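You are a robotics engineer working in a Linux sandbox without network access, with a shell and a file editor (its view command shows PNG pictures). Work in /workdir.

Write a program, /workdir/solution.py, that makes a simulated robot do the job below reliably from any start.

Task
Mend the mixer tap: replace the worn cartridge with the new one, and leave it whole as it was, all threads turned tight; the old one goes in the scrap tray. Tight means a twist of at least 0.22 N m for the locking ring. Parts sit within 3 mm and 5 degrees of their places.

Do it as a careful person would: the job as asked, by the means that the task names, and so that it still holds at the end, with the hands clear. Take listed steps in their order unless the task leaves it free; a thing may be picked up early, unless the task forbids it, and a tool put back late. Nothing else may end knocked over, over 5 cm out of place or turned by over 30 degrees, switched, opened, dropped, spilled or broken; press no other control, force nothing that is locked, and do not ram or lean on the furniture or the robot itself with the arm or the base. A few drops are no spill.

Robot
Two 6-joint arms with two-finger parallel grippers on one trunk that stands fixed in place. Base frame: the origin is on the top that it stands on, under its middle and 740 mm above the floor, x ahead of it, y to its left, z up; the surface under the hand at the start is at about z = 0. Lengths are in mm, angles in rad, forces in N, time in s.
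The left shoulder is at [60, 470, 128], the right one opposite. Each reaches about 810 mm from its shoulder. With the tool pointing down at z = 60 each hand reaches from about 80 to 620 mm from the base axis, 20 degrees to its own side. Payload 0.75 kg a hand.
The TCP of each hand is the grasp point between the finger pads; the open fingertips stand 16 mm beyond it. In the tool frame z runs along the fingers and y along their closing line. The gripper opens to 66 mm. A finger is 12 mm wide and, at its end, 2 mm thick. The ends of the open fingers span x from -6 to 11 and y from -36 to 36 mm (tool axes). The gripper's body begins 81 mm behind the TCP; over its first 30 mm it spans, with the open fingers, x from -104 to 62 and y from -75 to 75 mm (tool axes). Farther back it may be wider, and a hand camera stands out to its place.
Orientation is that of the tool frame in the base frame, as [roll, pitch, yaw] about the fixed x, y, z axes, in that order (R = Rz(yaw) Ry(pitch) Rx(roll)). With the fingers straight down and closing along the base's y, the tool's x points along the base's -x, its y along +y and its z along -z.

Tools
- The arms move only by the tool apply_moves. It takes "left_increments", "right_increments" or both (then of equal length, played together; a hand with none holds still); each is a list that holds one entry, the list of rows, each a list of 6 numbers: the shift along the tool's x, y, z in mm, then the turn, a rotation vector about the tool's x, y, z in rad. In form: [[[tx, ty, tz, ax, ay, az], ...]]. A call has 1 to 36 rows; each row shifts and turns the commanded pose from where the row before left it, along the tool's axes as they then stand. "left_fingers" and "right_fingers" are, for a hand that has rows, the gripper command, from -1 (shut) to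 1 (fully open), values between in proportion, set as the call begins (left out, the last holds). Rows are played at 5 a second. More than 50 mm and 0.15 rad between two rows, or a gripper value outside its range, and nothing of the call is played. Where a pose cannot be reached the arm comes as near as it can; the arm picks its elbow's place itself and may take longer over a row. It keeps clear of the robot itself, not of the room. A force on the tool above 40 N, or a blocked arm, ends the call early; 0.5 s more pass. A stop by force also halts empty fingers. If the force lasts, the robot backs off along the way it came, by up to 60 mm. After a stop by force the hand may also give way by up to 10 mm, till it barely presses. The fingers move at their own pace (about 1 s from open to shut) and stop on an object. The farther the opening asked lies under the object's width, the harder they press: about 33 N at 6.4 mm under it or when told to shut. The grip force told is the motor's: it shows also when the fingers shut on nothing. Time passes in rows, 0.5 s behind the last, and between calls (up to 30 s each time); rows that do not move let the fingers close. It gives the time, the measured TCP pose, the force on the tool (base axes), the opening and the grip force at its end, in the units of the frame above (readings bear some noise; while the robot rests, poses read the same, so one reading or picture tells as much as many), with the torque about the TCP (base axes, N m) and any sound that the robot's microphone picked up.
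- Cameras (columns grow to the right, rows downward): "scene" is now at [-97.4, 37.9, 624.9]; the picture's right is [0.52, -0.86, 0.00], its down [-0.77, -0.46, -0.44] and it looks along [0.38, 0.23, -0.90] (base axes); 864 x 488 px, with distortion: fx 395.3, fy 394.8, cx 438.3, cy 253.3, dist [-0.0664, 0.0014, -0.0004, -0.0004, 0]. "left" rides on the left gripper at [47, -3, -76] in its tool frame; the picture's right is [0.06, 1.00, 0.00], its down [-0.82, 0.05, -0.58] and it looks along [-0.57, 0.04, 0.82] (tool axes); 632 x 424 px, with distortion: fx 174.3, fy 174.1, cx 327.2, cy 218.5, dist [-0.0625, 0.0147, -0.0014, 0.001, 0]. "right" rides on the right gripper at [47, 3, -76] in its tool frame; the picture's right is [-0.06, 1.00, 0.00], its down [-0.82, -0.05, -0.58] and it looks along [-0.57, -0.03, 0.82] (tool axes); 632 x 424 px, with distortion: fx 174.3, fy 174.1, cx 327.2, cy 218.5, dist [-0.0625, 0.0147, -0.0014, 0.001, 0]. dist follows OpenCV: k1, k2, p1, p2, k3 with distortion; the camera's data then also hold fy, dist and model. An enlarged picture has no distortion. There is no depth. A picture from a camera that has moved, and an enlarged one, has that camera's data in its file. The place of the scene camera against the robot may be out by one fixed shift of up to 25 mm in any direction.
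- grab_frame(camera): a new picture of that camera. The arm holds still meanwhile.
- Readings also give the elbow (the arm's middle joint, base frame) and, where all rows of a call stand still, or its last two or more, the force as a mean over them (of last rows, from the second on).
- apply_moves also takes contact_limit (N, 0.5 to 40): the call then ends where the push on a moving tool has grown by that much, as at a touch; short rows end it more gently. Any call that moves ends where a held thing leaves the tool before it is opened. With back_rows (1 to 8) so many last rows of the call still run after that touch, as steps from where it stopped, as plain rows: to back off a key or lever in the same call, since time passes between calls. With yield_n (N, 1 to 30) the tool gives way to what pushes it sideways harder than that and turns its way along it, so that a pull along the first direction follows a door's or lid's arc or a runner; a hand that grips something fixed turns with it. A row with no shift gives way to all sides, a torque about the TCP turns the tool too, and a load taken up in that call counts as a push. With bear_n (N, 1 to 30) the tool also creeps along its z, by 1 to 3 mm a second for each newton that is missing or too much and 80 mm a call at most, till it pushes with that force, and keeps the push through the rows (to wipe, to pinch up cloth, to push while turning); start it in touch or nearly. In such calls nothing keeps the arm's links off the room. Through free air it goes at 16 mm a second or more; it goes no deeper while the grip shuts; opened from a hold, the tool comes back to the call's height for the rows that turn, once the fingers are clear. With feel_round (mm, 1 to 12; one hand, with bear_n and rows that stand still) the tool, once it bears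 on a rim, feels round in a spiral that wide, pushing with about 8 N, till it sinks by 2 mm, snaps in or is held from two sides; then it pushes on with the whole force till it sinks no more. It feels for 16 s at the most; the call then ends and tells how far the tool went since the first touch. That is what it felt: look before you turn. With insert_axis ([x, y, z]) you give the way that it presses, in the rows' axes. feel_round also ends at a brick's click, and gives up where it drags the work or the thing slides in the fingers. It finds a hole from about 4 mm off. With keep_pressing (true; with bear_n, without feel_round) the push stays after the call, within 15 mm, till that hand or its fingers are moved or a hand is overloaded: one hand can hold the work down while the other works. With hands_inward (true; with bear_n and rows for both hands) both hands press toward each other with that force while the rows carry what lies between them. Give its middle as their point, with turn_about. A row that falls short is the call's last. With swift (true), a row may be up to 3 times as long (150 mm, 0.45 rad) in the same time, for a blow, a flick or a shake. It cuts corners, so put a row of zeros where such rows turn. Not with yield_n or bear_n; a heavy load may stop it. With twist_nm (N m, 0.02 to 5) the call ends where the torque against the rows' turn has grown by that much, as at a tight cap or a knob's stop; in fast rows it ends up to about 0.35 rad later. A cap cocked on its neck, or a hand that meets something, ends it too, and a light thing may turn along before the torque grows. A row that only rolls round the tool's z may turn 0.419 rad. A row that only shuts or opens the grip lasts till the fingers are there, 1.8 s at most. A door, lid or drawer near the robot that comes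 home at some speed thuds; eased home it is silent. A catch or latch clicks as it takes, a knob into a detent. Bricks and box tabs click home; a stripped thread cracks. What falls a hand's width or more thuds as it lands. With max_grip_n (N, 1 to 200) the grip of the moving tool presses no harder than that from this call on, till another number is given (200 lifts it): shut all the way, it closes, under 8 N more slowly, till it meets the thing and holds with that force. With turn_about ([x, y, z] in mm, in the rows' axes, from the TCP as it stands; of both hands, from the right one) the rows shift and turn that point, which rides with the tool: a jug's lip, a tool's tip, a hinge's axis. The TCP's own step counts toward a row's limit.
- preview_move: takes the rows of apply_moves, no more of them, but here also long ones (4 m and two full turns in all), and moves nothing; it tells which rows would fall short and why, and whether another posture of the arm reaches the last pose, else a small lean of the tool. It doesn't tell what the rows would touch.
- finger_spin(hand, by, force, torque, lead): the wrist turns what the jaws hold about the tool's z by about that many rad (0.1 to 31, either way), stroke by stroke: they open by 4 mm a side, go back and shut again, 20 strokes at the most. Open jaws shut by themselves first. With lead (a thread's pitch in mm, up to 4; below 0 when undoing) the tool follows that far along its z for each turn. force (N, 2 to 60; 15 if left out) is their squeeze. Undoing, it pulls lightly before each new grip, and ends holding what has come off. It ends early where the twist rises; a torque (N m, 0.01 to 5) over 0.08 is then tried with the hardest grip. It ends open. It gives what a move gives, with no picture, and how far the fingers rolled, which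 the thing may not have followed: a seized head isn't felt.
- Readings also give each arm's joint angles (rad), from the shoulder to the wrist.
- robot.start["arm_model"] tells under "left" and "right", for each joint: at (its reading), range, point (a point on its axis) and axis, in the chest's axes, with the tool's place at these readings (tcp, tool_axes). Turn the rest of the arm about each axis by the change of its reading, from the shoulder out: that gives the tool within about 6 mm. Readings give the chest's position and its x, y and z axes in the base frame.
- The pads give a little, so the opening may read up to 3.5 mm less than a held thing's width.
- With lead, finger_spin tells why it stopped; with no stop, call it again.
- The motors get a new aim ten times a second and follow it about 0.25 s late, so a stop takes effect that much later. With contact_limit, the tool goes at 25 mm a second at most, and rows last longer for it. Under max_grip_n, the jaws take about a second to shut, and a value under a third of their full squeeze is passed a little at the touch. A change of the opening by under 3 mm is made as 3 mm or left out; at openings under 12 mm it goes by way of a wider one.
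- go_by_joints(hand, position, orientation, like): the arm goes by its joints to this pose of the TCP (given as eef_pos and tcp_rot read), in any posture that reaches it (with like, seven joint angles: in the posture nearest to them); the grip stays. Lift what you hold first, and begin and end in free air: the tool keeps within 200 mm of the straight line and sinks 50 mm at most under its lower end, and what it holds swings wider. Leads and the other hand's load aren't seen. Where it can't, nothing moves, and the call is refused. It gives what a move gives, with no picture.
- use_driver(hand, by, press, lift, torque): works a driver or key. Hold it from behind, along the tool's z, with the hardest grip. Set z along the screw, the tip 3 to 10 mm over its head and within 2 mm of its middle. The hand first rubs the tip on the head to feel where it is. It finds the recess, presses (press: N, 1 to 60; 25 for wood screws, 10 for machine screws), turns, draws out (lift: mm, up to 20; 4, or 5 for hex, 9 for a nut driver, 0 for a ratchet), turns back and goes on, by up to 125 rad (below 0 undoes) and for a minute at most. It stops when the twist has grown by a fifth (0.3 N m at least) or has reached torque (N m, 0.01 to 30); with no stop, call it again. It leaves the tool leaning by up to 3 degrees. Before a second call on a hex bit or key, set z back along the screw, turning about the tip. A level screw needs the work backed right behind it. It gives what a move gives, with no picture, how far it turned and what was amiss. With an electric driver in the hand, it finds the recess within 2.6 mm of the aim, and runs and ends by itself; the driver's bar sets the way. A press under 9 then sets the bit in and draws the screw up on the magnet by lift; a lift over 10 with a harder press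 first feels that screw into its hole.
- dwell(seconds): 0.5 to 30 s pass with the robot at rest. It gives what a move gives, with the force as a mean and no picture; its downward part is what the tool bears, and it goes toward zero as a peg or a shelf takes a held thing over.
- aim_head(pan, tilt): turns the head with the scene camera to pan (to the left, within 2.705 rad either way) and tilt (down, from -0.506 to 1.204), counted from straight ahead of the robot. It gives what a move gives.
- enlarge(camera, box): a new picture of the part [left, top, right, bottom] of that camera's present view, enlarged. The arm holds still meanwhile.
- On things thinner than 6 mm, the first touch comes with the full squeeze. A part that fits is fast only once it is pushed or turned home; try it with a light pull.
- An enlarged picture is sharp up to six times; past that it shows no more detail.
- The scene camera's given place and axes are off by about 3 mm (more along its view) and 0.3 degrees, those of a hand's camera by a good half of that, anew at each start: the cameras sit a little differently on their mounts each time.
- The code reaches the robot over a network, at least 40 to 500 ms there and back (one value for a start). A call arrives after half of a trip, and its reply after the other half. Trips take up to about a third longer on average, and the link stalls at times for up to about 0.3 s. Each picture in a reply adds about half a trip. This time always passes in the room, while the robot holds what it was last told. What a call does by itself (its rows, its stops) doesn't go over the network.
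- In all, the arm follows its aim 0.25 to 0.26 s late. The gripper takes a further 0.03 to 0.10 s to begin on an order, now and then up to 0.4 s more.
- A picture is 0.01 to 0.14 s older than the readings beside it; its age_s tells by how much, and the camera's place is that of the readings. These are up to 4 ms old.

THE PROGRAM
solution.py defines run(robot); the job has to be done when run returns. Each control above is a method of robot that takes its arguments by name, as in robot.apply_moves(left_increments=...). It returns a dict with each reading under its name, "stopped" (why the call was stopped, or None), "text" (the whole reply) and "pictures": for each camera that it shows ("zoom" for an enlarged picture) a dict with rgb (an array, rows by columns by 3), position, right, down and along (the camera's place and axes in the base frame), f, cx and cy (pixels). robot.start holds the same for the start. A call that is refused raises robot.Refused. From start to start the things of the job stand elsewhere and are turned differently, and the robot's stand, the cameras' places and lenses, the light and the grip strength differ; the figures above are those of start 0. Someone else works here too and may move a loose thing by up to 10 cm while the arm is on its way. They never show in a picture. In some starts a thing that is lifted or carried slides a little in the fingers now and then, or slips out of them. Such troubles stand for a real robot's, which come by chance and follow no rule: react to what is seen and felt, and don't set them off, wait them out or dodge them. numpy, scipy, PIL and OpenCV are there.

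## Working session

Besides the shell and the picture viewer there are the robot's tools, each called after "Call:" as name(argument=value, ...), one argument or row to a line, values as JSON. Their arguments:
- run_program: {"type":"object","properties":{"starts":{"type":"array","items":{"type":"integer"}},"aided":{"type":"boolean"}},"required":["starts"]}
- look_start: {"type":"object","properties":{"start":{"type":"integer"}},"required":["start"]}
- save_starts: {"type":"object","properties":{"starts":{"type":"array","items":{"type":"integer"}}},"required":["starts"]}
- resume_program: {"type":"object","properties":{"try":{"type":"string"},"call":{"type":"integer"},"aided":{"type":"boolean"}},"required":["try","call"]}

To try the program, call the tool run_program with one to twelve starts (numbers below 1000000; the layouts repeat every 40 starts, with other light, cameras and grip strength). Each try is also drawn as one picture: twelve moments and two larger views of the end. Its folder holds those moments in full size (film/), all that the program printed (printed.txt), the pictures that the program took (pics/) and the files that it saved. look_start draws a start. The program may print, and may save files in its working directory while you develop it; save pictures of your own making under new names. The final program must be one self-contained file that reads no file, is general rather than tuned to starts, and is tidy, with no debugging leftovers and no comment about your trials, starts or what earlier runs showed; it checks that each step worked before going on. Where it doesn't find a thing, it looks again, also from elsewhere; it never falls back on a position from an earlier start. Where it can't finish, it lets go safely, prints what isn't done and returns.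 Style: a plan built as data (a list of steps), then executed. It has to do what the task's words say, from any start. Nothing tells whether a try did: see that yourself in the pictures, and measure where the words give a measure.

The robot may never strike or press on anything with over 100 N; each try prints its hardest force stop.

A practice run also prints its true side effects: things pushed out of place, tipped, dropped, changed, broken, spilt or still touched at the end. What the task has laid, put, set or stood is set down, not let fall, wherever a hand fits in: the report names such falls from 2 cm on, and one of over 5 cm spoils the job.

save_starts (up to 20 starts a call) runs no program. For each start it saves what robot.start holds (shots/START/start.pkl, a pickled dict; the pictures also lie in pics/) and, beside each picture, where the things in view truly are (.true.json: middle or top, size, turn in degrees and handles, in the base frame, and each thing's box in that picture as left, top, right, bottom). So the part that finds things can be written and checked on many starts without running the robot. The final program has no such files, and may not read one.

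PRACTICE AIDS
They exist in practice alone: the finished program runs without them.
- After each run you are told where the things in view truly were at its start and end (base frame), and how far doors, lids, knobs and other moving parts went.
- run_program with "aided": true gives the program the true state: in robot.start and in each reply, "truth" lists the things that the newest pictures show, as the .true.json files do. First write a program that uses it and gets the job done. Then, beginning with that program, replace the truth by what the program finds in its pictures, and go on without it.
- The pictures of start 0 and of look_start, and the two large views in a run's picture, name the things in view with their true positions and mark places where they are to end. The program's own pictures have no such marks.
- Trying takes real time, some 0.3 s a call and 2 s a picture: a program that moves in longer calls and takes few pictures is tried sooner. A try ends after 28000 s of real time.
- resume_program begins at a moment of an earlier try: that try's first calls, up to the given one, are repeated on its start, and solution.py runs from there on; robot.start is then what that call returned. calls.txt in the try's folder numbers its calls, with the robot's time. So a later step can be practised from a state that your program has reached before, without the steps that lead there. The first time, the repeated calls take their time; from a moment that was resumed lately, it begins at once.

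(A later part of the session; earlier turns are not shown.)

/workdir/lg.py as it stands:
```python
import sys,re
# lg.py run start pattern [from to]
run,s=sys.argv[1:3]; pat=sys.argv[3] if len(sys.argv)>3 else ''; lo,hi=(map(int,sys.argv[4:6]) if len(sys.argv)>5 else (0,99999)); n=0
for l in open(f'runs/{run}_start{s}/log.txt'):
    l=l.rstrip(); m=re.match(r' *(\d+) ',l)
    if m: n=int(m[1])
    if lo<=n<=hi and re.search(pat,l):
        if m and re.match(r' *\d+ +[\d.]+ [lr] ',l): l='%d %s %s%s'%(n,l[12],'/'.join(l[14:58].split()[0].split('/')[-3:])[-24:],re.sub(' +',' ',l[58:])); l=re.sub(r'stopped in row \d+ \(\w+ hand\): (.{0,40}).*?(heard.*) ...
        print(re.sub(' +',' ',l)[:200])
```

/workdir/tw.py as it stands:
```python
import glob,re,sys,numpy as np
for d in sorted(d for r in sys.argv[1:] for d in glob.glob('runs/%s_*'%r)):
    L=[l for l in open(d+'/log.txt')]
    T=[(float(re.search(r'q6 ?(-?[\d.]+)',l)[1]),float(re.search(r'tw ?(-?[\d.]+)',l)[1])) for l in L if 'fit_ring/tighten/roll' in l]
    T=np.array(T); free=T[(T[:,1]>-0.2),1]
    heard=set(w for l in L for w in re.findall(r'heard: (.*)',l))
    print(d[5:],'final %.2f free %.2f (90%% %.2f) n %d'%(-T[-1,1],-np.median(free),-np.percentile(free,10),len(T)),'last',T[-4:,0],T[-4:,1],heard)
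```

```bash
cd /workdir; python3 tw.py 047; python3 lg.py 047 290 'TROUBLE|stopped'; python3 lg.py 047 296 'TROUBLE|stopped';  python3 lg.py 047 290 'MATCH|fit_ring|CAL|free_hands' | cut -c1-170 | sed -n '1,90p'
```

```text
047_start290 final 0.53 free 0.06 (90% 0.08) n 38 last [ 0.14  0.   -0.11 -0.13] [-0.06 -0.11 -0.46 -0.53] {'snap', 'pop'}
047_start291 final 0.52 free 0.06 (90% 0.08) n 38 last [ 0.18  0.04 -0.07 -0.09] [-0.09 -0.06 -0.4  -0.52] {'snap', 'pop'}
047_start293 final 0.63 free 0.07 (90% 0.13) n 38 last [ 0.32  0.18  0.05 -0.05] [-0.06 -0.05 -0.06 -0.63] {'snap', 'pop'}
047_start294 final 0.50 free 0.08 (90% 0.12) n 42 last [-0.27 -0.29 -0.3  -0.31] [-0.33 -0.29 -0.44 -0.5 ] {'snap', 'pop'}
047_start296 final 0.52 free 0.06 (90% 0.09) n 39 last [ 0.02 -0.1  -0.11 -0.14] [-0.08 -0.41 -0.47 -0.52] {'snap', 'pop'}
047_start297 final 0.53 free 0.06 (90% 0.09) n 41 last [0.06 0.05 0.03 0.02] [-0.31 -0.39 -0.43 -0.53] {'snap', 'pop'}
047_start299 final 0.54 free 0.07 (90% 0.09) n 39 last [-0.01 -0.15 -0.28 -0.39] [-0.1  -0.1  -0.17 -0.54] {'snap', 'pop'}
047_start347 final 0.56 free 0.07 (90% 0.10) n 40 last [-0.14 -0.16 -0.18 -0.3 ] [-0.28 -0.28 -0.11 -0.56] {'snap', 'pop'}
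 311 TROUBLE fit_ring: the locking ring does not go over the cartridge
290 l carry/travel/follow p 320.4 290.7 202.9 tilt 1.0 q6 0.11 F -4.1 2.7 -3.8 tw-0.05 w 0.0 STOP the held thing left the tool; the comman 
 291 TROUBLE fit_ring/bring_over/carry/travel/follow/feel_hold: the locking ring slipped out
455 l feel_hold/holds/fingers p -78.4 191.5 59.3 tilt 0.2 q6 0.41 F -1.1 0.4 -0.5 tw 0.05 w 0.0 STOP the held thing left the tool; the comman 
 455 TROUBLE fit_lever/bring_over/fetch/pick/check_hold/feel_hold: the lever slipped out
552 l fit_lever/push/press p -1.9 0.9 182.3 tilt 3.6 q6-0.27 F -0.1 -3.5 2.9 tw-0.01 w 42.9 STOP the force on the tool passed its limit a 
554 l fit_lever/push/press p -1.9 1.2 182.3 tilt 3.7 q6-0.26 F 0.3 0.6 1.6 tw-0.04 w 42.9 STOP the force on the tool passed its limit a 
556 l fit_lever/push/press p -2.1 0.8 180.3 tilt 3.8 q6-0.26 F -2.2 11.6 -9.5 tw 0.03 w 42.9 STOP the force on the tool passed its limit a heard: snap
CAL dq [-0.25 0.1 -1.6 0.97 0.8 ] mount [ 0.32 -1.47 0.92] [0.07 0.09 0.07] lift 0.7 tap [219.49 23.53] 90.6 agree 4 4
 25 MATCH find_new/spot new cartridge share 0.11 none (0.1 s)
 26 MATCH find_new/spot new cartridge share 0.27 none (0.1 s)
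 27 MATCH find_new/spot new cartridge share 0.17 none (0.1 s)
 29 MATCH find_new/search/lookouts/spot new cartridge share 0.78 at [178.4 197.8 17.5] off [-5.8 8.7 17.5] turn [ 0.2 -0.3 88.7] (0.3 s)
 32 MATCH find_new/search/spot new cartridge share 0.80 at [188.2 197.9 0.1] off [0.1 0.1 0.1] turn [-0.2 -0.1 -0.4] (0.1 s)
 35 MATCH remove/take_off/pull_loose/grip_on_tap/see_on_tap lever share 0.99 seat [-0.2 -0.5 -0.4] turn [ 0.1 0. -0.2] (0.1 s)
 53 MATCH remove/take_off/check_hold lever share 1.00 at [218.7 23.5 189.7] off [-0.3 -0.3 -1.2] turn [ 0.3 -0.2 1.3] held [-0.3 0.1 22.8] (0.1 s)
 63 MATCH remove/put_aside/carry/check_hold lever share 1.00 at [ 60.8 189.4 26. ] off [-0.5 -1.3 -4.8] turn [-0.7 3.9 -1. ] held [-0.8 1.4 27.7] (0.1 s)
 80 MATCH remove/take_off/unscrew/grip_on_tap/see_on_tap locking ring share 0.76 seat [ 0.3 0.7 -0.3] turn [-0.6 0.4 0. ] (0.1 s)
 122 MATCH remove/take_off/check_hold locking ring share 0.91 at [218.3 24.8 191.5] off [0.5 1.2 0.4] turn [ 0.4 -0.4 -0. ] held [-1.3 0.7 20.6] (0.2 s)
 132 MATCH remove/put_aside/carry/check_hold locking ring share 0.86 at [-57.5 194.6 23.7] off [-0. 0.3 -1.4] turn [0.3 0. 0. ] held [-1.6 0.9 22. ] (0.2 s)
 148 MATCH scrap_worn/fetch/take_off/pull_loose/grip_on_tap/see_on_tap worn cartridge share 0.74 seat [-1. -0.6 0.8] turn [ 0. -0.2 0.1] (0.1 s)
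 162 MATCH scrap_worn/fetch/take_off/check_hold worn cartridge share 0.85 at [219.7 23.2 160.2] off [-0.4 -0.6 0.6] turn [ 0.2 -0.5 -0.4] held [-1.5 0.4 59.5] (0.3 s)
 164 MATCH scrap_worn/carry/check_hold worn cartridge share 0.91 at [344.5 425.9 51. ] off [ 0.3 0.1 -1.1] turn [-0.1 0.2 0.2] held [-1.2 0.4 60.6] (0.3 s)
 167 MATCH scrap_worn/carry/check_hold worn cartridge share 0.91 at [331.2 406.1 51.9] off [-0.2 0.1 -0.3] turn [ 0.1 -0.1 0.2] held [-1.4 0.3 60.9] (0.3 s)
 187 MATCH fit_new/bring_over/fetch/pick/search/spot new cartridge share 0.85 at [189.5 198.6 0.3] off [1.3 0.7 0.2] turn [0.2 0.3 0.1] (0.2 s)
 190 MATCH fit_new/bring_over/fetch/pick new cartridge share 0.89 at [190.3 198.5 0.5] off [ 0.8 -0.1 0.3] turn [-0. 0.1 0. ] (0.1 s)
 209 MATCH fit_new/bring_over/fetch/pick/check_hold new cartridge share 0.92 at [132.5 201.3 101.8] off [0. 0. 0.7] turn [-0.2 0.1 0.2] held [28.6 0.3 53.4] (0.3 s)
 211 MATCH fit_new/bring_over/carry/check_hold new cartridge share 0.90 at [217.9 22.2 155.7] off [ 0.1 0.1 -0.7] turn [-0.1 0.1 0.3] held [28.9 0.4 54.1] (0.3 s)
 246 MATCH fit_new/leave_on_tap/is_seated/see_on_tap new cartridge share 0.75 seat [-0.3 0.2 0.5] turn [ 0.1 -0.2 0.6] (0.1 s)
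248 l fetch/pick/fingers p 0.8 3.0 207.1 tilt 0.5 q6-0.00 F 3.3 -7.7 3.5 tw-0.02 w 65.6
 252 picture left fit_ring/bring_over/fetch/pick/search/spot
 253 picture left fit_ring/bring_over/fetch/pick/search/spot
 253 MATCH fit_ring/bring_over/fetch/pick/search/spot locking ring share 0.94 at [-61. 188.6 -3.8] off [-0.7 -0.8 -3.8] turn [ 1. 0.1 -0. ] (0.1 s)
256 l pick/travel/follow p -61.1 187.4 210.5 tilt 1.3 q6 0.05 F 4.3 10.2 -7.5 tw-0.04 w 65.6
257 l pick/move/follow p -61.3 187.2 52.2 tilt 1.1 q6 0.06 F -1.9 -2.7 5.2 tw 0.04 w 65.6
 258 picture left fit_ring/bring_over/fetch/pick
 258 MATCH fit_ring/bring_over/fetch/pick locking ring share 0.00 none (0.1 s)
259 l pick/move/follow p -62.8 187.3 209.0 tilt 1.1 q6 0.06 F 0.5 1.1 -8.1 tw 0.02 w 65.6
262 l fetch/pick/fingers p -64.0 187.5 210.1 tilt 0.9 q6 0.06 F -2.8 -9.8 5.4 tw 0.00 w 65.6
 266 picture left fit_ring/bring_over/fetch/pick/search/spot
 267 picture left fit_ring/bring_over/fetch/pick/search/spot
 267 MATCH fit_ring/bring_over/fetch/pick/search/spot locking ring share 0.88 at [-128.4 223.5 -3.5] off [ 0.2 -0.1 0.3] turn [-0.1 -0.4 0. ] (0.1 s)
268 l pick/travel/follow p -133.5 219.6 208.8 tilt 1.1 q6 2.13 F -3.9 -4.1 5.7 tw 0.00 w 65.6
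269 l pick/move/follow p -130.4 222.0 52.3 tilt 1.1 q6 2.15 F -0.2 -2.8 6.4 tw-0.06 w 65.6
 270 picture left fit_ring/bring_over/fetch/pick
 270 MATCH fit_ring/bring_over/fetch/pick locking ring share 0.78 at [-126.4 223.8 -3.1] off [1.8 1. 0.3] turn [-0.7 0.7 0.1] (0.1 s)
283 l pick/grasp/fingers p -126.4 222.6 20.0 tilt 0.8 q6 2.14 F 0.0 -0.6 0.3 tw-0.07 w 51.6
284 l pick/move/follow p -126.1 223.1 26.3 tilt 1.0 q6 2.14 F 1.5 2.1 -8.6 tw 0.01 w 51.6
285 l pick/move/follow p -128.4 224.0 55.3 tilt 0.9 q6 2.15 F 2.5 0.4 -8.9 tw-0.04 w 51.6
 286 picture left fit_ring/bring_over/fetch/pick/check_hold
 286 MATCH fit_ring/bring_over/fetch/pick/check_hold locking ring share 0.89 at [-128.4 224.8 33.3] off [ 0. -0.4 1.1] turn [-0.1 -0.1 -0. ] held [ 0.4 0.6 22. ] (0.3 s)
288 l carry/travel/follow p -0.9 2.0 223.2 tilt 0.4 q6 2.69 F 5.4-15.1 6.9 tw-0.02 w 51.2
 289 picture left fit_ring/bring_over/carry/check_hold
 289 MATCH fit_ring/bring_over/carry/check_hold locking ring share 0.90 at [216.7 21.5 198.4] off [-0.6 -0.2 -2.8] turn [-0.6 2.8 0. ] held [ 1. 0.6 24.8] (0.2 s)
290 l bring_over/settle/nudge p -2.9 -1.2 209.2 tilt 3.5 q6 2.70 F -6.2 20.2 -10.2 tw 0.02 w 51.2
291 l bring_over/settle/nudge p -2.7 -1.0 209.3 tilt 4.1 q6 2.71 F -6.0 16.2 -8.2 tw-0.01 w 51.2
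292 l bring_over/settle/nudge p -2.7 -0.5 207.9 tilt 3.8 q6 2.71 F 7.0-23.4 8.0 tw-0.05 w 51.2
293 l bring_over/settle/nudge p 1.2 0.8 209.2 tilt 4.5 q6 2.71 F 1.4 -5.5 -2.1 tw 0.02 w 51.2
294 l bring_over/settle/nudge p -0.8 -0.6 209.3 tilt 3.9 q6 2.71 F 3.7 -8.8 0.3 tw-0.04 w 51.2
295 l fit_ring/lower/nudge p -1.5 -0.7 208.8 tilt 3.4 q6 2.71 F 7.0-23.1 7.6 tw 0.02 w 51.2
296 l fit_ring/lower/nudge p 0.4 1.0 204.8 tilt 4.0 q6 2.71 F 3.6 -8.0 5.7 tw 0.00 w 51.2
297 l fit_ring/lower/nudge p -1.2 0.1 203.1 tilt 3.6 q6 2.71 F 0.4 -1.2 3.5 tw-0.02 w 51.2
298 l fit_ring/lower/nudge p -1.4 -1.2 197.8 tilt 3.8 q6 2.70 F 1.5 -7.9 5.9 tw-0.02 w 51.2
299 l fit_ring/lower/nudge p -0.3 -0.6 196.8 tilt 3.5 q6 2.71 F 6.7-22.1 7.1 tw-0.03 w 51.2
300 l fit_ring/lower/nudge p 0.3 -0.3 194.8 tilt 3.8 q6 2.70 F -6.5 17.1 -7.5 tw 0.01 w 51.2
301 l fit_ring/lower/nudge p -0.2 -0.2 189.6 tilt 4.1 q6 2.70 F 2.1 -6.8 6.3 tw-0.00 w 51.2
302 l fit_ring/lower/nudge p -0.2 0.1 189.1 tilt 4.0 q6 2.71 F 6.0-16.3 2.1 tw 0.05 w 51.2
303 l fit_ring/lower/nudge p -1.7 -0.9 187.3 tilt 3.5 q6 2.71 F 6.1-21.6 5.7 tw 0.00 w 51.2
304 l fit_ring/lower/nudge p -0.8 -0.9 185.3 tilt 3.8 q6 2.71 F 7.5-20.3 5.2 tw 0.02 w 51.2
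305 l fit_ring/lower/nudge p -0.6 0.6 181.9 tilt 3.9 q6 2.71 F 7.3-21.9 5.9 tw-0.02 w 51.2
306 l fit_ring/lower/nudge p -0.8 -0.6 179.2 tilt 3.7 q6 2.71 F 6.6-19.6 5.6 tw-0.01 w 51.2
307 l fit_ring/lower/nudge p -0.9 -0.5 177.7 tilt 3.7 q6 2.71 F 6.2-18.2 4.0 tw 0.01 w 51.2
308 l fit_ring/lower/nudge p -0.9 -0.7 176.2 tilt 3.6 q6 2.71 F 6.2-18.6 5.6 tw 0.00 w 51.2
309 l fit_ring/lower/nudge p -0.6 -1.1 171.7 tilt 4.1 q6 2.71 F -0.5 0.0 2.8 tw-0.00 w 51.2
310 l fit_ring/lower/nudge p -1.0 0.5 168.1 tilt 3.8 q6 2.71 F 8.5-21.3 3.8 tw-0.02 w 51.2
311 l fit_ring/lower/nudge p -1.1 1.0 166.9 tilt 3.6 q6 2.71 F 2.9-14.8 14.9 tw 0.01 w 51.4
 311 TROUBLE fit_ring: the locking ring does not go over the cartridge
312 l free_hands/holds/fingers p -0.1 0.5 165.4 tilt 4.0 q6 2.71 F -3.1 10.5 -7.3 tw 0.04 w 51.2
313 l free_hands/move/follow p -2.8 0.7 217.2 tilt 4.3 q6 2.70 F -7.9 21.0 -10.6 tw-0.05 w 51.2
 315 picture scene free_hands/put_aside/parking/survey
 317 picture scene free_hands/put_aside/parking/survey
 319 picture scene free_hands/put_aside/parking/survey
322 l carry/travel/follow p -57.9 189.8 55.6 tilt 3.9 q6 2.45 F -2.1 -3.0 5.3 tw-0.08 w 51.2
 323 picture left free_hands/put_aside/carry/check_hold
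 323 MATCH free_hands/put_aside/carry/check_hold locking ring share 0.90 at [-58.4 189.8 23.5] off [-1. -0.6 -7.3] turn [-0.7 3.6 0. ] held [ 2.6 0.2 32. ] (0.3 s)
324 l set_down/move/follow p -59.2 189.7 43.0 tilt 7.8 q6 2.51 F 4.2 7.4 -1.4 tw-0.01 w 51.2
325 l set_down/settle/nudge p -60.9 188.8 43.0 tilt 7.5 q6 2.51 F 5.3 8.7 0.7 tw 0.04 w 51.2
326 l set_down/lower/nudge p -62.3 187.6 42.3 tilt 7.1 q6 2.51 F 4.6 5.7 2.5 tw 0.06 w 51.2
327 l set_down/lower/nudge p -61.9 190.5 38.8 tilt 7.7 q6 2.51 F 0.1 -2.9 2.8 tw 0.05 w 51.2
328 l set_down/lower/nudge p -61.6 189.8 36.8 tilt 7.8 q6 2.51 F -1.7 -1.8 5.0 tw-0.05 w 51.2
329 l set_down/lower/nudge p -61.5 188.6 34.4 tilt 7.5 q6 2.52 F -2.3 -2.7 4.9 tw-0.01 w 51.2
330 l set_down/lower/nudge p -61.7 189.0 33.4 tilt 7.2 q6 2.51 F -2.7 -2.8 4.7 tw 0.03 w 51.2
331 l set_down/lower/nudge p -61.0 189.4 31.1 tilt 7.2 q6 2.51 F -2.2 -2.8 5.4 tw-0.02 w 51.2
332 l set_down/lower/nudge p -60.0 189.9 28.2 tilt 7.9 q6 2.52 F 2.3 1.2 7.1 tw 0.02 w 51.2
333 l set_down/lower/nudge p -60.5 189.4 27.9 tilt 7.6 q6 2.52 F -0.2 -5.1 19.4 tw-0.01 w 51.4
334 l put_aside/set_down/press p -60.6 189.4 27.9 tilt 7.5 q6 2.52 F -1.3 -4.6 -0.7 tw-0.00 w 51.2
335 l set_down/let_go/fingers p -60.6 189.5 27.9 tilt 7.5 q6 2.52 F 0.0 -0.3 -1.7 tw-0.01 w 66.0
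337 l free_hands/press p -64.5 187.2 58.8 tilt 7.5 q6 2.51 F 0.2 0.1 -0.4 tw-0.03 w 66.0
```

```bash
cd /workdir; python3 lg.py 047 296 '' 540 562 | cut -c1-150; for d in runs/03[5-9]_* runs/04[0167]_*; do n=$(grep -c "fit_lever/push/press" $d/log.txt); s=$(grep "fit_lever/push/press" $d/log.txt | grep -c stopped); echo -n "$((2*n-1))/$s "; done
```

```text
540 l fit_lever/lower/nudge p -1.0 1.8 196.9 tilt 3.1 q6-0.26 F 6.5-30.9 8.0 tw 0.03 w 42.9
541 l fit_lever/lower/nudge p -1.5 0.8 194.9 tilt 3.2 q6-0.27 F -3.9 22.7 -6.8 tw 0.06 w 42.9
542 l fit_lever/lower/nudge p -1.7 -0.5 194.1 tilt 3.1 q6-0.26 F -0.9 1.3 -6.9 tw 0.01 w 42.9
543 l fit_lever/lower/nudge p -1.9 0.8 190.0 tilt 3.1 q6-0.26 F 5.9-30.2 8.1 tw 0.07 w 42.9
544 l fit_lever/lower/nudge p -1.4 0.6 189.3 tilt 2.7 q6-0.26 F 6.7-27.1 5.2 tw 0.02 w 42.9
545 l fit_lever/lower/nudge p -1.3 0.5 189.5 tilt 2.8 q6-0.26 F 0.0 6.1 -0.3 tw 0.03 w 42.9
546 l fit_lever/lower/nudge p -2.3 0.5 183.1 tilt 3.8 q6-0.27 F -3.5 21.5 -9.1 tw 0.09 w 42.9
547 l fit_lever/push/press p -2.0 0.5 182.6 tilt 3.8 q6-0.27 F 1.9-11.6 9.5 tw 0.03 w 42.9
548 l fit_lever/push/press p -1.9 0.7 182.4 tilt 3.8 q6-0.27 F 1.4 -4.4 11.1 tw 0.03 w 42.9
549 l fit_lever/push/press p -1.9 0.7 182.3 tilt 3.8 q6-0.27 F -1.6 7.4 7.2 tw 0.05 w 42.9
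550 l fit_lever/push/press p -1.9 0.7 182.2 tilt 4.0 q6-0.27 F -2.7 13.8 6.9 tw 0.01 w 42.9
551 l fit_lever/push/press p -1.7 0.8 182.2 tilt 3.8 q6-0.27 F 0.9 -2.1 15.9 tw 0.09 w 42.9
552 l fit_lever/push/press p -1.9 0.9 182.3 tilt 3.6 q6-0.27 F -0.1 -3.5 2.9 tw-0.01 w 42.9 STOP the force on the tool passed its limit a 
553 l fit_lever/push/press p -1.6 1.0 182.0 tilt 3.7 q6-0.26 F 6.5-25.6 28.2 tw 0.14 w 42.9
554 l fit_lever/push/press p -1.9 1.2 182.3 tilt 3.7 q6-0.26 F 0.3 0.6 1.6 tw-0.04 w 42.9 STOP the force on the tool passed its limit a 
555 l fit_lever/push/press p -1.6 1.2 182.2 tilt 4.0 q6-0.26 F 3.5-18.3 27.3 tw 0.11 w 42.9
556 l fit_lever/push/press p -2.1 0.8 180.3 tilt 3.8 q6-0.26 F -2.2 11.6 -9.5 tw 0.03 w 42.9 STOP the force on the tool passed its limit a heard: snap
557 l fit_lever/push/press p -2.1 0.8 180.2 tilt 3.9 q6-0.26 F 6.8-23.9 3.7 tw 0.10 w 42.9
558 l ve_on_tap/let_go/fingers p -1.9 0.8 180.4 tilt 4.5 q6-0.26 F 4.8-20.6 4.8 tw 0.04 w 64.1
559 l let_go/move/follow p -2.3 4.5 245.1 tilt 4.6 q6-0.27 F -0.9 7.2 -8.1 tw 0.07 w 64.1
 560 picture left fit_lever/leave_on_tap/is_seated/see_on_tap
 560 MATCH fit_lever/leave_on_tap/is_seated/see_on_tap lever share 0.99 seat [-0.2 -0.7 0.2] turn [ 0. -0.1 -0.6] (0.1 s)
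562 l finish/withdraw/follow p 296.0 441.4 327.2 tilt 1.0 q6 0.06 F -7.9 0.7 -10.7 tw-0.02 w 64.1
9/0 15/0 17/1 17/1 13/0 11/0 13/0 15/0 15/0 9/0 7/0 11/0 9/0 17/0 17/0 21/3 11/0 19/0 17/0 23/1 15/0 13/0 15/0 15/0 9/0 15/0 39/2 7/0 11/0 13/0 11/0 11/0 -1/0 9/0 9/0 19/1 9/0 13/0 15/0 15/0 -1/0 13/0 -1/0 15/0 -1/0 17/1 15/0 13/0 19/0 13/0 11/0 13/0 11/0 19/0 15/0 21/3 13/0 21/0 17/1 11/0 15/0 19/0 15/0 15/0 21/3 11/0 17/0 15/0 
```

```bash
cd /workdir; for d in runs/03[5-9]_* runs/04[0167]_*; do n=$(grep -c "fit_lever/push/press" $d/log.txt); if [ $n -gt 15 ]; then echo $d; grep "fit_lever/push/press\|TROUBLE\|is_seated" $d/log.txt | cut -c1-170 | sed 's/  */ /g' | tail -28; fi; done
```

```text
runs/038_start218
 271 MATCH fit_new/leave_on_tap/is_seated/see_on_tap new cartridge share 0.73 seat [ 0.2 -0.5 1.3] turn [ 0.1 -0.2 -73.8] (0.1 s)
 388 picture left fit_ring/leave_on_tap/is_seated/see_on_tap
 388 MATCH fit_ring/leave_on_tap/is_seated/see_on_tap locking ring share 0.69 seat [-0.4 -0.5 -0.5] turn [ 0.4 -0.7 0. ] (0.1 s)
 438 492.3 l fit_lever/push/press p 0.7 -0.1 177.9 tilt 1.3 q6-0.29 F 5.2-10.5 14.7 tw 0.01 w 43.2 
 439 493.1 l fit_lever/push/press p 0.9 -0.0 177.8 tilt 1.3 q6-0.29 F -2.3 4.1 8.8 tw-0.02 w 43.2 
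 440 494.0 l fit_lever/push/press p 1.4 0.3 177.6 tilt 1.6 q6-0.29 F 1.9 -5.9 15.5 tw-0.02 w 43.2 
 441 494.7 l fit_lever/push/press p 1.4 0.3 177.5 tilt 1.7 q6-0.29 F 7.7-15.6 25.8 tw-0.01 w 43.2 
 442 495.5 l fit_lever/push/press p 1.5 0.3 177.4 tilt 1.7 q6-0.29 F 9.9-15.4 26.6 tw 0.00 w 43.2 
 443 496.3 l fit_lever/push/press p 1.5 0.3 177.3 tilt 1.7 q6-0.29 F 7.4-14.0 29.7 tw-0.02 w 43.2 
 444 497.0 l fit_lever/push/press p 1.5 0.3 177.2 tilt 1.7 q6-0.29 F -3.0 3.4 21.4 tw-0.04 w 43.2 
 445 497.8 l fit_lever/push/press p 1.5 0.3 177.2 tilt 1.7 q6-0.29 F 3.0 -5.1 27.5 tw-0.02 w 43.2 
 446 498.8 l fit_lever/push/press p 0.8 0.4 176.4 tilt 2.1 q6-0.29 F 4.7 -9.4 5.4 tw 0.04 w 43.2 stopped in row 1 (left hand): the forc
 447 499.6 l fit_lever/push/press p 0.8 0.4 176.4 tilt 2.1 q6-0.29 F -4.7 6.7 -6.9 tw-0.02 w 43.2 
 450 picture left fit_lever/leave_on_tap/is_seated/see_on_tap
 450 MATCH fit_lever/leave_on_tap/is_seated/see_on_tap lever share 0.95 seat [ 0.1 -0.3 -0.7] turn [ 0. -0.2 13.2] (0.1 s)
 450 TROUBLE fit_lever/leave_on_tap: the lever does not sit right
 505 550.1 l fit_lever/push/press p 0.1 0.3 179.4 tilt 0.6 q6-0.52 F 8.5-12.2 14.7 tw 0.00 w 43.0 
 506 550.9 l fit_lever/push/press p 0.1 0.4 179.3 tilt 0.6 q6-0.52 F 6.5-11.7 15.8 tw 0.01 w 43.0 
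 507 551.7 l fit_lever/push/press p 0.3 0.4 179.3 tilt 0.8 q6-0.52 F 4.4 -6.1 13.8 tw 0.02 w 43.0 
 508 552.4 l fit_lever/push/press p 0.3 0.4 179.2 tilt 0.8 q6-0.52 F 10.7-17.6 22.9 tw 0.03 w 43.0 
 509 553.2 l fit_lever/push/press p 0.4 0.4 179.2 tilt 0.9 q6-0.52 F 9.9-16.3 25.0 tw 0.04 w 43.0 
 510 554.0 l fit_lever/push/press p 0.4 0.4 179.2 tilt 1.0 q6-0.52 F -0.2 -0.4 17.3 tw-0.00 w 43.0 
 511 554.7 l fit_lever/push/press p 0.5 0.4 179.0 tilt 1.0 q6-0.52 F 11.1-17.0 29.9 tw 0.05 w 43.0 
 512 555.5 l fit_lever/push/press p 0.5 0.4 179.0 tilt 1.2 q6-0.52 F 5.5 -8.6 26.4 tw 0.04 w 43.0 
 513 556.5 l fit_lever/push/press p -0.2 0.2 177.7 tilt 1.4 q6-0.51 F 4.3 -8.7 3.6 tw 0.03 w 43.0 stopped in row 1 (left hand): the forc
 514 557.2 l fit_lever/push/press p -0.2 0.3 177.7 tilt 1.4 q6-0.51 F 5.7 -7.6 -0.4 tw 0.03 w 43.0 
 517 picture left fit_lever/leave_on_tap/is_seated/see_on_tap
 517 MATCH fit_lever/leave_on_tap/is_seated/see_on_tap lever share 0.91 seat [ 0.1 0.1 -0.3] turn [ 0.1 -0.2 -0.1] (0.1 s)
```

Call:
run_program(
  starts=[300,302,303,305,306,321,322,324],
)

```text
start 300: the program ran to its end; ended at 530 s after 502 calls; force stops 0; side effects: none; picture: runs/048_start300/film.png
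truly, at the start (base frame, mm): new cartridge middle [157.0, -190.0, 34.0], turned -117.0 degrees; locking ring middle [80.0, 180.0, 141.0], turned 90.0 degrees; tap lever middle [80.0, 142.0, 177.0], turned 90.0 degrees; tray top [33.0, -196.0, 4.0], turned 74.0 degrees; shelf stud box middle [290.0, -470.0, 14.0], turned 8.0 degrees
truly, at the end (base frame, mm): new cartridge middle [80.0, 181.0, 146.0], turned -91.0 degrees; locking ring middle [80.0, 180.0, 141.0], turned 13.0 degrees; tap lever middle [81.0, 142.0, 177.0], turned 91.0 degrees; worn cartridge middle [34.0, -200.0, 38.0], turned -174.0 degrees; tray top [33.0, -196.0, 4.0], turned 74.0 degrees; shelf stud box middle [290.0, -470.0, 14.0], turned 8.0 degrees
The tap is mended.
calls 502 clock 529.5 real 446 MB 282

start 302: the program ran to its end; ended at 700 s after 511 calls; force stops 1, the hardest at 40 N; side effects: none; picture: runs/048_start302/film.png
truly, at the start (base frame, mm): new cartridge middle [151.0, 155.0, 34.0], turned -48.0 degrees; locking ring middle [320.0, 20.0, 141.0], turned -90.0 degrees; tap lever middle [320.0, 58.0, 177.0], turned -90.0 degrees; tray top [322.0, 299.0, 4.0], turned -81.0 degrees; scrap tray middle [322.0, 299.0, 13.0], turned -81.0 degrees
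truly, at the end (base frame, mm): locking ring middle [320.0, 20.0, 141.0], turned 128.0 degrees; tap lever middle [321.0, 58.0, 177.0], turned -91.0 degrees; worn cartridge middle [331.0, 312.0, 38.0], turned -7.0 degrees; tray top [322.0, 299.0, 4.0], turned -81.0 degrees; scrap tray middle [322.0, 299.0, 13.0], turned -81.0 degrees; shelf stud box middle [110.0, 670.0, 14.0], turned -172.0 degrees
Trouble: the locking ring slipped out.
Trouble: the hand was stopped while it turned the locking ring.
The tap is mended.
calls 511 clock 699.4 real 539 MB 239

start 303: the program ran to its end; ended at 616 s after 430 calls; force stops 0; side effects: none; picture: runs/048_start303/film.png
truly, at the start (base frame, mm): new cartridge middle [41.0, 232.0, 34.0], turned 155.0 degrees; locking ring middle [170.0, -30.0, 141.0], turned -90.0 degrees; tap lever middle [170.0, 8.0, 177.0], turned -90.0 degrees; tray top [204.0, 261.0, 4.0], turned -60.0 degrees; scrap tray middle [204.0, 261.0, 13.0], turned -60.0 degrees; leaflet middle [415.0, 114.0, 133.0], turned -95.0 degrees
truly, at the end (base frame, mm): locking ring middle [170.0, -30.0, 141.0], turned 171.0 degrees; tap lever middle [170.0, 8.0, 177.0], turned -90.0 degrees; worn cartridge middle [204.0, 263.0, 38.0], turned -23.0 degrees; tray top [204.0, 261.0, 4.0], turned -60.0 degrees; scrap tray middle [204.0, 261.0, 13.0], turned -60.0 degrees; leaflet middle [415.0, 114.0, 133.0], turned -95.0 degrees
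The tap is mended.
calls 430 clock 616.1 real 484 MB 235

start 305: the program ran to its end; ended at 476 s after 425 calls; force stops 0; side effects: none; picture: runs/048_start305/film.png
truly, at the start (base frame, mm): new cartridge middle [209.0, 85.0, 34.0], turned -120.0 degrees; locking ring middle [80.0, 180.0, 141.0], turned 90.0 degrees; tap lever middle [80.0, 142.0, 177.0], turned 90.0 degrees; tray top [293.0, -45.0, 4.0], turned 112.0 degrees; shelf stud box middle [290.0, -470.0, 14.0], turned 8.0 degrees
truly, at the end (base frame, mm): locking ring middle [80.0, 180.0, 141.0], turned 8.0 degrees; tap lever middle [80.0, 142.0, 177.0], turned 90.0 degrees; worn cartridge middle [294.0, -45.0, 38.0], turned 116.0 degrees; tray top [293.0, -45.0, 4.0], turned 112.0 degrees; shelf stud box middle [290.0, -470.0, 14.0], turned 8.0 degrees
The tap is mended.
calls 425 clock 476.1 real 400 MB 239

start 306: the program ran to its end; ended at 674 s after 600 calls; force stops 0; side effects: none; picture: runs/048_start306/film.png
truly, at the start (base frame, mm): new cartridge middle [195.0, 53.0, 34.0], turned 161.0 degrees; locking ring middle [80.0, 180.0, 141.0], turned 90.0 degrees; tap lever middle [80.0, 142.0, 177.0], turned 90.0 degrees; tray top [90.0, -126.0, 4.0], turned -6.0 degrees; shelf stud box middle [290.0, -470.0, 14.0], turned 8.0 degrees
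truly, at the end (base frame, mm): new cartridge middle [80.0, 181.0, 146.0], turned -90.0 degrees; locking ring middle [80.0, 180.0, 141.0], turned -6.0 degrees; tap lever middle [80.0, 142.0, 177.0], turned 90.0 degrees; worn cartridge middle [105.0, -129.0, 38.0], turned -69.0 degrees; tray top [90.0, -126.0, 4.0], turned -6.0 degrees; shelf stud box middle [290.0, -470.0, 14.0], turned 8.0 degrees
Trouble: the new cartridge slipped out.
Trouble: the new cartridge slipped out.
The tap is mended.
calls 600 clock 673.9 real 530 MB 382

start 321: the program ran to its end; ended at 576 s after 501 calls; force stops 0; side effects: none; picture: runs/048_start321/film.png
truly, at the start (base frame, mm): new cartridge middle [260.0, -45.0, 34.0], turned 21.0 degrees; locking ring middle [130.0, 130.0, 141.0], turned 90.0 degrees; tap lever middle [130.0, 92.0, 177.0], turned 90.0 degrees; tray top [115.0, -262.0, 4.0], turned 89.0 degrees; shelf stud box middle [340.0, -520.0, 14.0], turned 8.0 degrees; scrap tray middle [115.0, -262.0, 13.0], turned 89.0 degrees
truly, at the end (base frame, mm): new cartridge middle [129.0, 130.0, 146.0], turned 90.0 degrees; locking ring middle [130.0, 130.0, 141.0], turned 100.0 degrees; tap lever middle [130.0, 92.0, 177.0], turned 90.0 degrees; worn cartridge middle [126.0, -266.0, 38.0], turned -173.0 degrees; tray top [115.0, -262.0, 4.0], turned 89.0 degrees; shelf stud box middle [340.0, -520.0, 14.0], turned 8.0 degrees; scrap tray middle [115.0, -262.0, 13.0], turned 89.0 degrees
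Trouble: the lever slipped out.
The tap is mended.
calls 501 clock 575.9 real 467 MB 324

start 322: the program ran to its end; ended at 489 s after 431 calls; force stops 6, the hardest at 40 N; side effects: none; picture: runs/048_start322/film.png
truly, at the start (base frame, mm): new cartridge middle [186.0, 109.0, 34.0], turned -157.0 degrees; locking ring middle [320.0, 20.0, 141.0], turned -90.0 degrees; tap lever middle [320.0, 58.0, 177.0], turned -90.0 degrees; tray top [257.0, 315.0, 4.0], turned 1.0 degrees; scrap tray middle [257.0, 315.0, 13.0], turned 1.0 degrees
truly, at the end (base frame, mm): locking ring middle [320.0, 20.0, 141.0], turned -167.0 degrees; tap lever middle [320.0, 58.0, 177.0], turned -90.0 degrees; worn cartridge middle [259.0, 317.0, 38.0], turned -150.0 degrees; tray top [257.0, 315.0, 4.0], turned 1.0 degrees; scrap tray middle [257.0, 315.0, 13.0], turned 1.0 degrees; shelf stud box middle [110.0, 670.0, 14.0], turned -172.0 degrees
The tap is mended.
calls 431 clock 488.6 real 413 MB 276

start 324: the program ran to its end; ended at 466 s after 418 calls; force stops 0; side effects: none; picture: runs/048_start324/film.png
truly, at the start (base frame, mm): new cartridge middle [89.0, 113.0, 34.0], turned 2.0 degrees; locking ring middle [170.0, -30.0, 141.0], turned -90.0 degrees; tap lever middle [170.0, 8.0, 177.0], turned -90.0 degrees; tray top [116.0, 251.0, 4.0], turned -83.0 degrees; scrap tray middle [116.0, 251.0, 13.0], turned -83.0 degrees
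truly, at the end (base frame, mm): new cartridge middle [170.0, -30.0, 146.0], turned -90.0 degrees; locking ring middle [170.0, -30.0, 141.0], turned -37.0 degrees; tap lever middle [170.0, 8.0, 177.0], turned -90.0 degrees; worn cartridge middle [123.0, 263.0, 38.0], turned -132.0 degrees; tray top [116.0, 251.0, 4.0], turned -83.0 degrees; scrap tray middle [116.0, 251.0, 13.0], turned -83.0 degrees
The tap is mended.
calls 418 clock 465.8 real 393 MB 235
```

```bash
cd /workdir; python3 tw.py 048; n=$(grep TROUBLE runs/048_start302/log.txt | head -1 | awk '{print $1}'); python3 lg.py 048 302 '' $((n-8)) $((n+48)) | grep -v "picture\|settle" | cut -c1-150; echo; python3 lg.py 048 322 'push|seated' 400 440| cut -c1-150
```

```text
048_start300 final 0.48 free 0.07 (90% 0.10) n 39 last [ 0.06 -0.06 -0.08 -0.09] [-0.1  -0.29 -0.32 -0.48] {'snap', 'pop'}
048_start302 final 0.48 free 0.07 (90% 0.10) n 37 last [ 0.28  0.14 -0.   -0.11] [-0.04 -0.07 -0.06 -0.48] {'snap', 'pop'}
048_start303 final 0.51 free 0.06 (90% 0.08) n 37 last [ 0.22  0.08 -0.06 -0.18] [-0.05 -0.05 -0.06 -0.51] {'snap', 'pop'}
048_start305 final 0.50 free 0.07 (90% 0.10) n 39 last [ 0.22  0.08 -0.04 -0.05] [-0.11 -0.08 -0.46 -0.5 ] {'snap', 'pop'}
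048_start306 final 0.49 free 0.08 (90% 0.11) n 39 last [ 0.19  0.06 -0.07 -0.18] [-0.09 -0.1  -0.18 -0.49] {'snap', 'thud', 'pop'}
048_start321 final 0.62 free 0.06 (90% 0.08) n 39 last [ 0.27  0.13 -0.   -0.1 ] [-0.08 -0.08 -0.12 -0.62] {'thud, thud', 'snap', 'pop'}
048_start322 final 0.49 free 0.05 (90% 0.08) n 39 last [ 0.16  0.02 -0.1  -0.12] [-0.1  -0.04 -0.4  -0.49] {'snap', 'pop'}
048_start324 final 0.50 free 0.07 (90% 0.08) n 44 last [-0.29 -0.3  -0.32 -0.34] [-0.38 -0.4  -0.47 -0.5 ] {'snap', 'pop'}
116 l ew/take_new_hold/fingers p 0.8 -0.3 153.4 tilt 0.5 q6 2.67 F -4.7 8.4 -5.0 tw 0.00 w 66.0
117 l screw/take_new_hold/roll p 0.8 -0.2 153.8 tilt 0.5 q6-2.69 F -3.9 8.7 -5.2 tw 0.05 w 66.0
118 l ew/take_new_hold/fingers p 0.3 -0.1 155.0 tilt 0.6 q6-2.69 F 0.8 0.5 -0.1 tw 0.04 w 52.5
119 l take_off/unscrew/roll p -0.1 -0.5 155.2 tilt 0.8 q6-0.90 F 5.5 -7.3 1.9 tw 0.05 w 52.3
120 l take_off/unscrew/roll p -0.2 -0.4 156.2 tilt 0.9 q6 0.88 F 0.3 5.2 -1.1 tw 0.02 w 52.3
121 l take_off/unscrew/roll p -0.2 -0.4 157.4 tilt 0.8 q6 2.67 F -1.9 4.5 -3.0 tw 0.01 w 52.3
122 l unscrew/move/follow p -0.6 -0.3 165.9 tilt 0.9 q6 2.67 F -7.0 14.1 -6.1 tw-0.01 w 52.3
123 l take_off/move/follow p -3.5 1.2 182.4 tilt 1.2 q6 2.67 F 6.2 -9.9 7.8 tw-0.01 w 8.3 STOP the held thing left the tool; the comman 
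124 l feel_hold/holds/fingers p -3.4 1.2 183.3 tilt 1.2 q6 2.67 F -3.7 7.1 -1.7 tw-0.04 w 8.3
 124 TROUBLE remove/take_off/move/follow/feel_hold: the locking ring slipped out
125 l free_hands/holds/fingers p -3.5 1.1 183.6 tilt 1.3 q6 2.67 F 3.1 -4.1 0.3 tw-0.05 w 8.3
126 l free_hands/lower/nudge p -2.6 1.3 182.9 tilt 1.4 q6 2.67 F 13.4-23.1 5.6 tw-0.02 w 8.3
127 l free_hands/lower/nudge p -3.4 0.7 182.2 tilt 1.6 q6 2.67 F 8.9-13.8 17.9 tw 0.01 w 8.3
128 l free_hands/press p -3.7 0.9 182.6 tilt 1.8 q6 2.67 F -4.4 9.8 -7.3 tw 0.02 w 8.3
129 l free_hands/fingers p -4.1 1.5 184.8 tilt 1.9 q6 2.67 F -0.1 1.8 -1.9 tw-0.01 w 28.3
130 l free_hands/move/follow p -3.8 2.8 235.6 tilt 2.8 q6 2.67 F-11.4 19.4 -11.3 tw-0.01 w 28.3
131 l remove/is_on_tap/fingers p -4.3 3.9 235.7 tilt 2.7 q6 2.67 F 7.6-12.0 5.2 tw 0.01 w 66.0
132 l is_on_tap/travel/follow p -0.2 2.1 239.9 tilt 1.6 q6 0.00 F-10.7 19.8 -10.4 tw-0.03 w 66.0
 133 MATCH remove/is_on_tap/see_on_tap locking ring share 0.87 seat [-0.2 -0.5 5.5] turn [ 0.4 -0.7 0. ] (0.1 s)
134 l crew/grip_on_tap/fingers p -1.0 2.8 239.9 tilt 1.6 q6 0.00 F 3.1 -4.5 1.5 tw-0.01 w 66.0
135 l see_on_tap/travel/follow p -0.9 2.7 183.1 tilt 0.5 q6-2.69 F 11.0-20.7 6.8 tw-0.05 w 66.0
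 136 MATCH remove/take_off/unscrew/grip_on_tap/see_on_tap locking ring share 0.82 seat [-0.2 0.7 5.9] turn [-0.7 0.4 -0. ] (0.1 s)
141 l grasp/lower/nudge p -0.3 1.0 179.6 tilt 0.2 q6-2.70 F 13.4-21.9 6.3 tw-0.05 w 66.0
142 l grasp/lower/nudge p -0.4 1.3 175.9 tilt 0.1 q6-2.70 F 13.0-22.6 6.1 tw-0.01 w 66.0
143 l grasp/lower/nudge p 0.3 -0.1 171.9 tilt 0.1 q6-2.71 F 12.7-22.6 5.6 tw-0.05 w 66.0
144 l grasp/lower/nudge p 0.4 -0.1 168.6 tilt 0.0 q6-2.70 F 12.5-20.1 5.4 tw 0.02 w 66.0
145 l grasp/lower/nudge p -0.2 0.0 165.7 tilt 0.1 q6-2.70 F 12.0-18.8 5.4 tw-0.01 w 66.0
146 l grasp/lower/nudge p 0.3 0.4 161.3 tilt 0.1 q6-2.70 F 11.9-21.2 5.6 tw-0.02 w 66.0
147 l grasp/lower/nudge p -0.3 0.2 155.7 tilt 0.2 q6-2.70 F 13.2-21.8 4.8 tw 0.03 w 66.0
148 l rip_on_tap/grasp/fingers p 0.1 -0.3 155.7 tilt 0.2 q6-2.71 F 0.2 -0.7 -0.2 tw-0.01 w 51.2
149 l unscrew/move/follow p 0.1 -0.3 155.8 tilt 0.3 q6-2.71 F -7.4 13.8 -12.9 tw 0.01 w 51.2
150 l take_off/unscrew/roll p 20.2 -16.2 156.9 tilt 3.3 q6-1.19 F 5.0 -3.1 7.1 tw 0.12 w 34.8 STOP the force on the tool passed its limit a 
 150 TROUBLE remove/take_off/unscrew: the hand was stopped while it turned the locking ring
151 l free_hands/press p 20.3 -16.2 157.0 tilt 3.2 q6-1.19 F 3.3 1.9 1.1 tw 0.07 w 34.6
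152 l free_hands/fingers p 15.3 -13.3 157.0 tilt 2.4 q6-1.19 F 4.8 -6.0 1.3 tw 0.07 w 54.6
153 l free_hands/move/follow p 8.8 -9.9 235.0 tilt 1.2 q6-1.19 F-10.9 18.7 -11.3 tw-0.03 w 54.6
154 l crew/grip_on_tap/fingers p 5.5 -7.8 232.1 tilt 1.2 q6-1.19 F 5.4 -8.8 3.0 tw 0.00 w 65.8
155 l see_on_tap/travel/follow p -4.8 4.3 183.9 tilt 1.0 q6-2.69 F 12.8-22.8 6.5 tw-0.03 w 65.8
 156 MATCH remove/take_off/unscrew/grip_on_tap/see_on_tap locking ring share 0.78 seat [-0.1 0.5 5.4] turn [-0.6 0.4 0. ] (0.1 s)
160 l grasp/lower/nudge p -1.0 2.4 176.0 tilt 0.2 q6-2.69 F 12.7-22.0 6.5 tw 0.04 w 65.8
161 l grasp/lower/nudge p -0.4 1.6 171.3 tilt 0.1 q6-2.70 F 12.3-22.4 5.3 tw-0.05 w 65.8
162 l grasp/lower/nudge p -0.0 -0.2 168.9 tilt 0.2 q6-2.70 F -0.5 -0.3 4.4 tw 0.02 w 65.8
163 l grasp/lower/nudge p 0.1 -1.0 162.7 tilt 0.1 q6-2.70 F 1.5 -2.9 6.1 tw-0.03 w 65.8
164 l grasp/lower/nudge p -0.2 -0.2 161.1 tilt 0.1 q6-2.70 F 11.2-18.3 5.3 tw-0.05 w 65.8
165 l grasp/lower/nudge p -0.1 -0.2 154.6 tilt 0.1 q6-2.71 F 11.9-21.2 5.3 tw-0.02 w 65.8

416 l fit_lever/push/press p -1.6 0.2 181.9 tilt 4.8 q6-0.56 F 3.1 -4.6 5.4 tw 0.05 w 42.7
417 l fit_lever/push/press p -1.5 0.1 181.7 tilt 4.5 q6-0.56 F -1.2 2.9 5.0 tw-0.04 w 42.7
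418 l fit_lever/push/press p -1.4 0.3 181.7 tilt 4.5 q6-0.56 F 10.2-17.7 19.3 tw-0.01 w 42.7
419 l fit_lever/push/press p -1.2 0.3 181.5 tilt 4.3 q6-0.56 F 14.0-23.8 25.4 tw 0.03 w 42.7
420 l fit_lever/push/press p -1.4 0.4 181.6 tilt 3.9 q6-0.56 F 3.7 -7.5 5.9 tw 0.03 w 42.7 STOP the force on the tool passed its limit a 
421 l fit_lever/push/press p -1.4 0.6 181.8 tilt 3.4 q6-0.56 F 1.7 -5.2 4.2 tw 0.00 w 42.7 STOP the force on the tool passed its limit a 
422 l fit_lever/push/press p -1.4 0.6 181.9 tilt 3.2 q6-0.56 F 1.3 -1.4 2.2 tw 0.00 w 42.7 STOP the force on the tool passed its limit a 
423 l fit_lever/push/press p -1.4 0.7 181.8 tilt 2.8 q6-0.56 F 0.9 -1.9 3.3 tw 0.03 w 42.7 STOP the force on the tool passed its limit a 
424 l fit_lever/push/press p -1.2 0.9 182.1 tilt 2.3 q6-0.56 F -7.9 13.7 -9.4 tw 0.02 w 42.7 STOP the force on the tool passed its limit a 
425 l fit_lever/push/press p -0.9 0.3 180.6 tilt 1.8 q6-0.56 F -1.5 2.5 -3.7 tw 0.04 w 42.8 STOP the force on the tool passed its limit a heard: snap
426 l fit_lever/push/press p -0.8 0.2 180.4 tilt 1.7 q6-0.56 F 17.4-29.7 7.4 tw 0.03 w 42.7
 429 picture left fit_lever/leave_on_tap/is_seated/see_on_tap
 429 MATCH fit_lever/leave_on_tap/is_seated/see_on_tap lever share 0.99 seat [-0.4 0.1 0.6] turn [ 0.1 0. -0.2] (0.1 s)
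```

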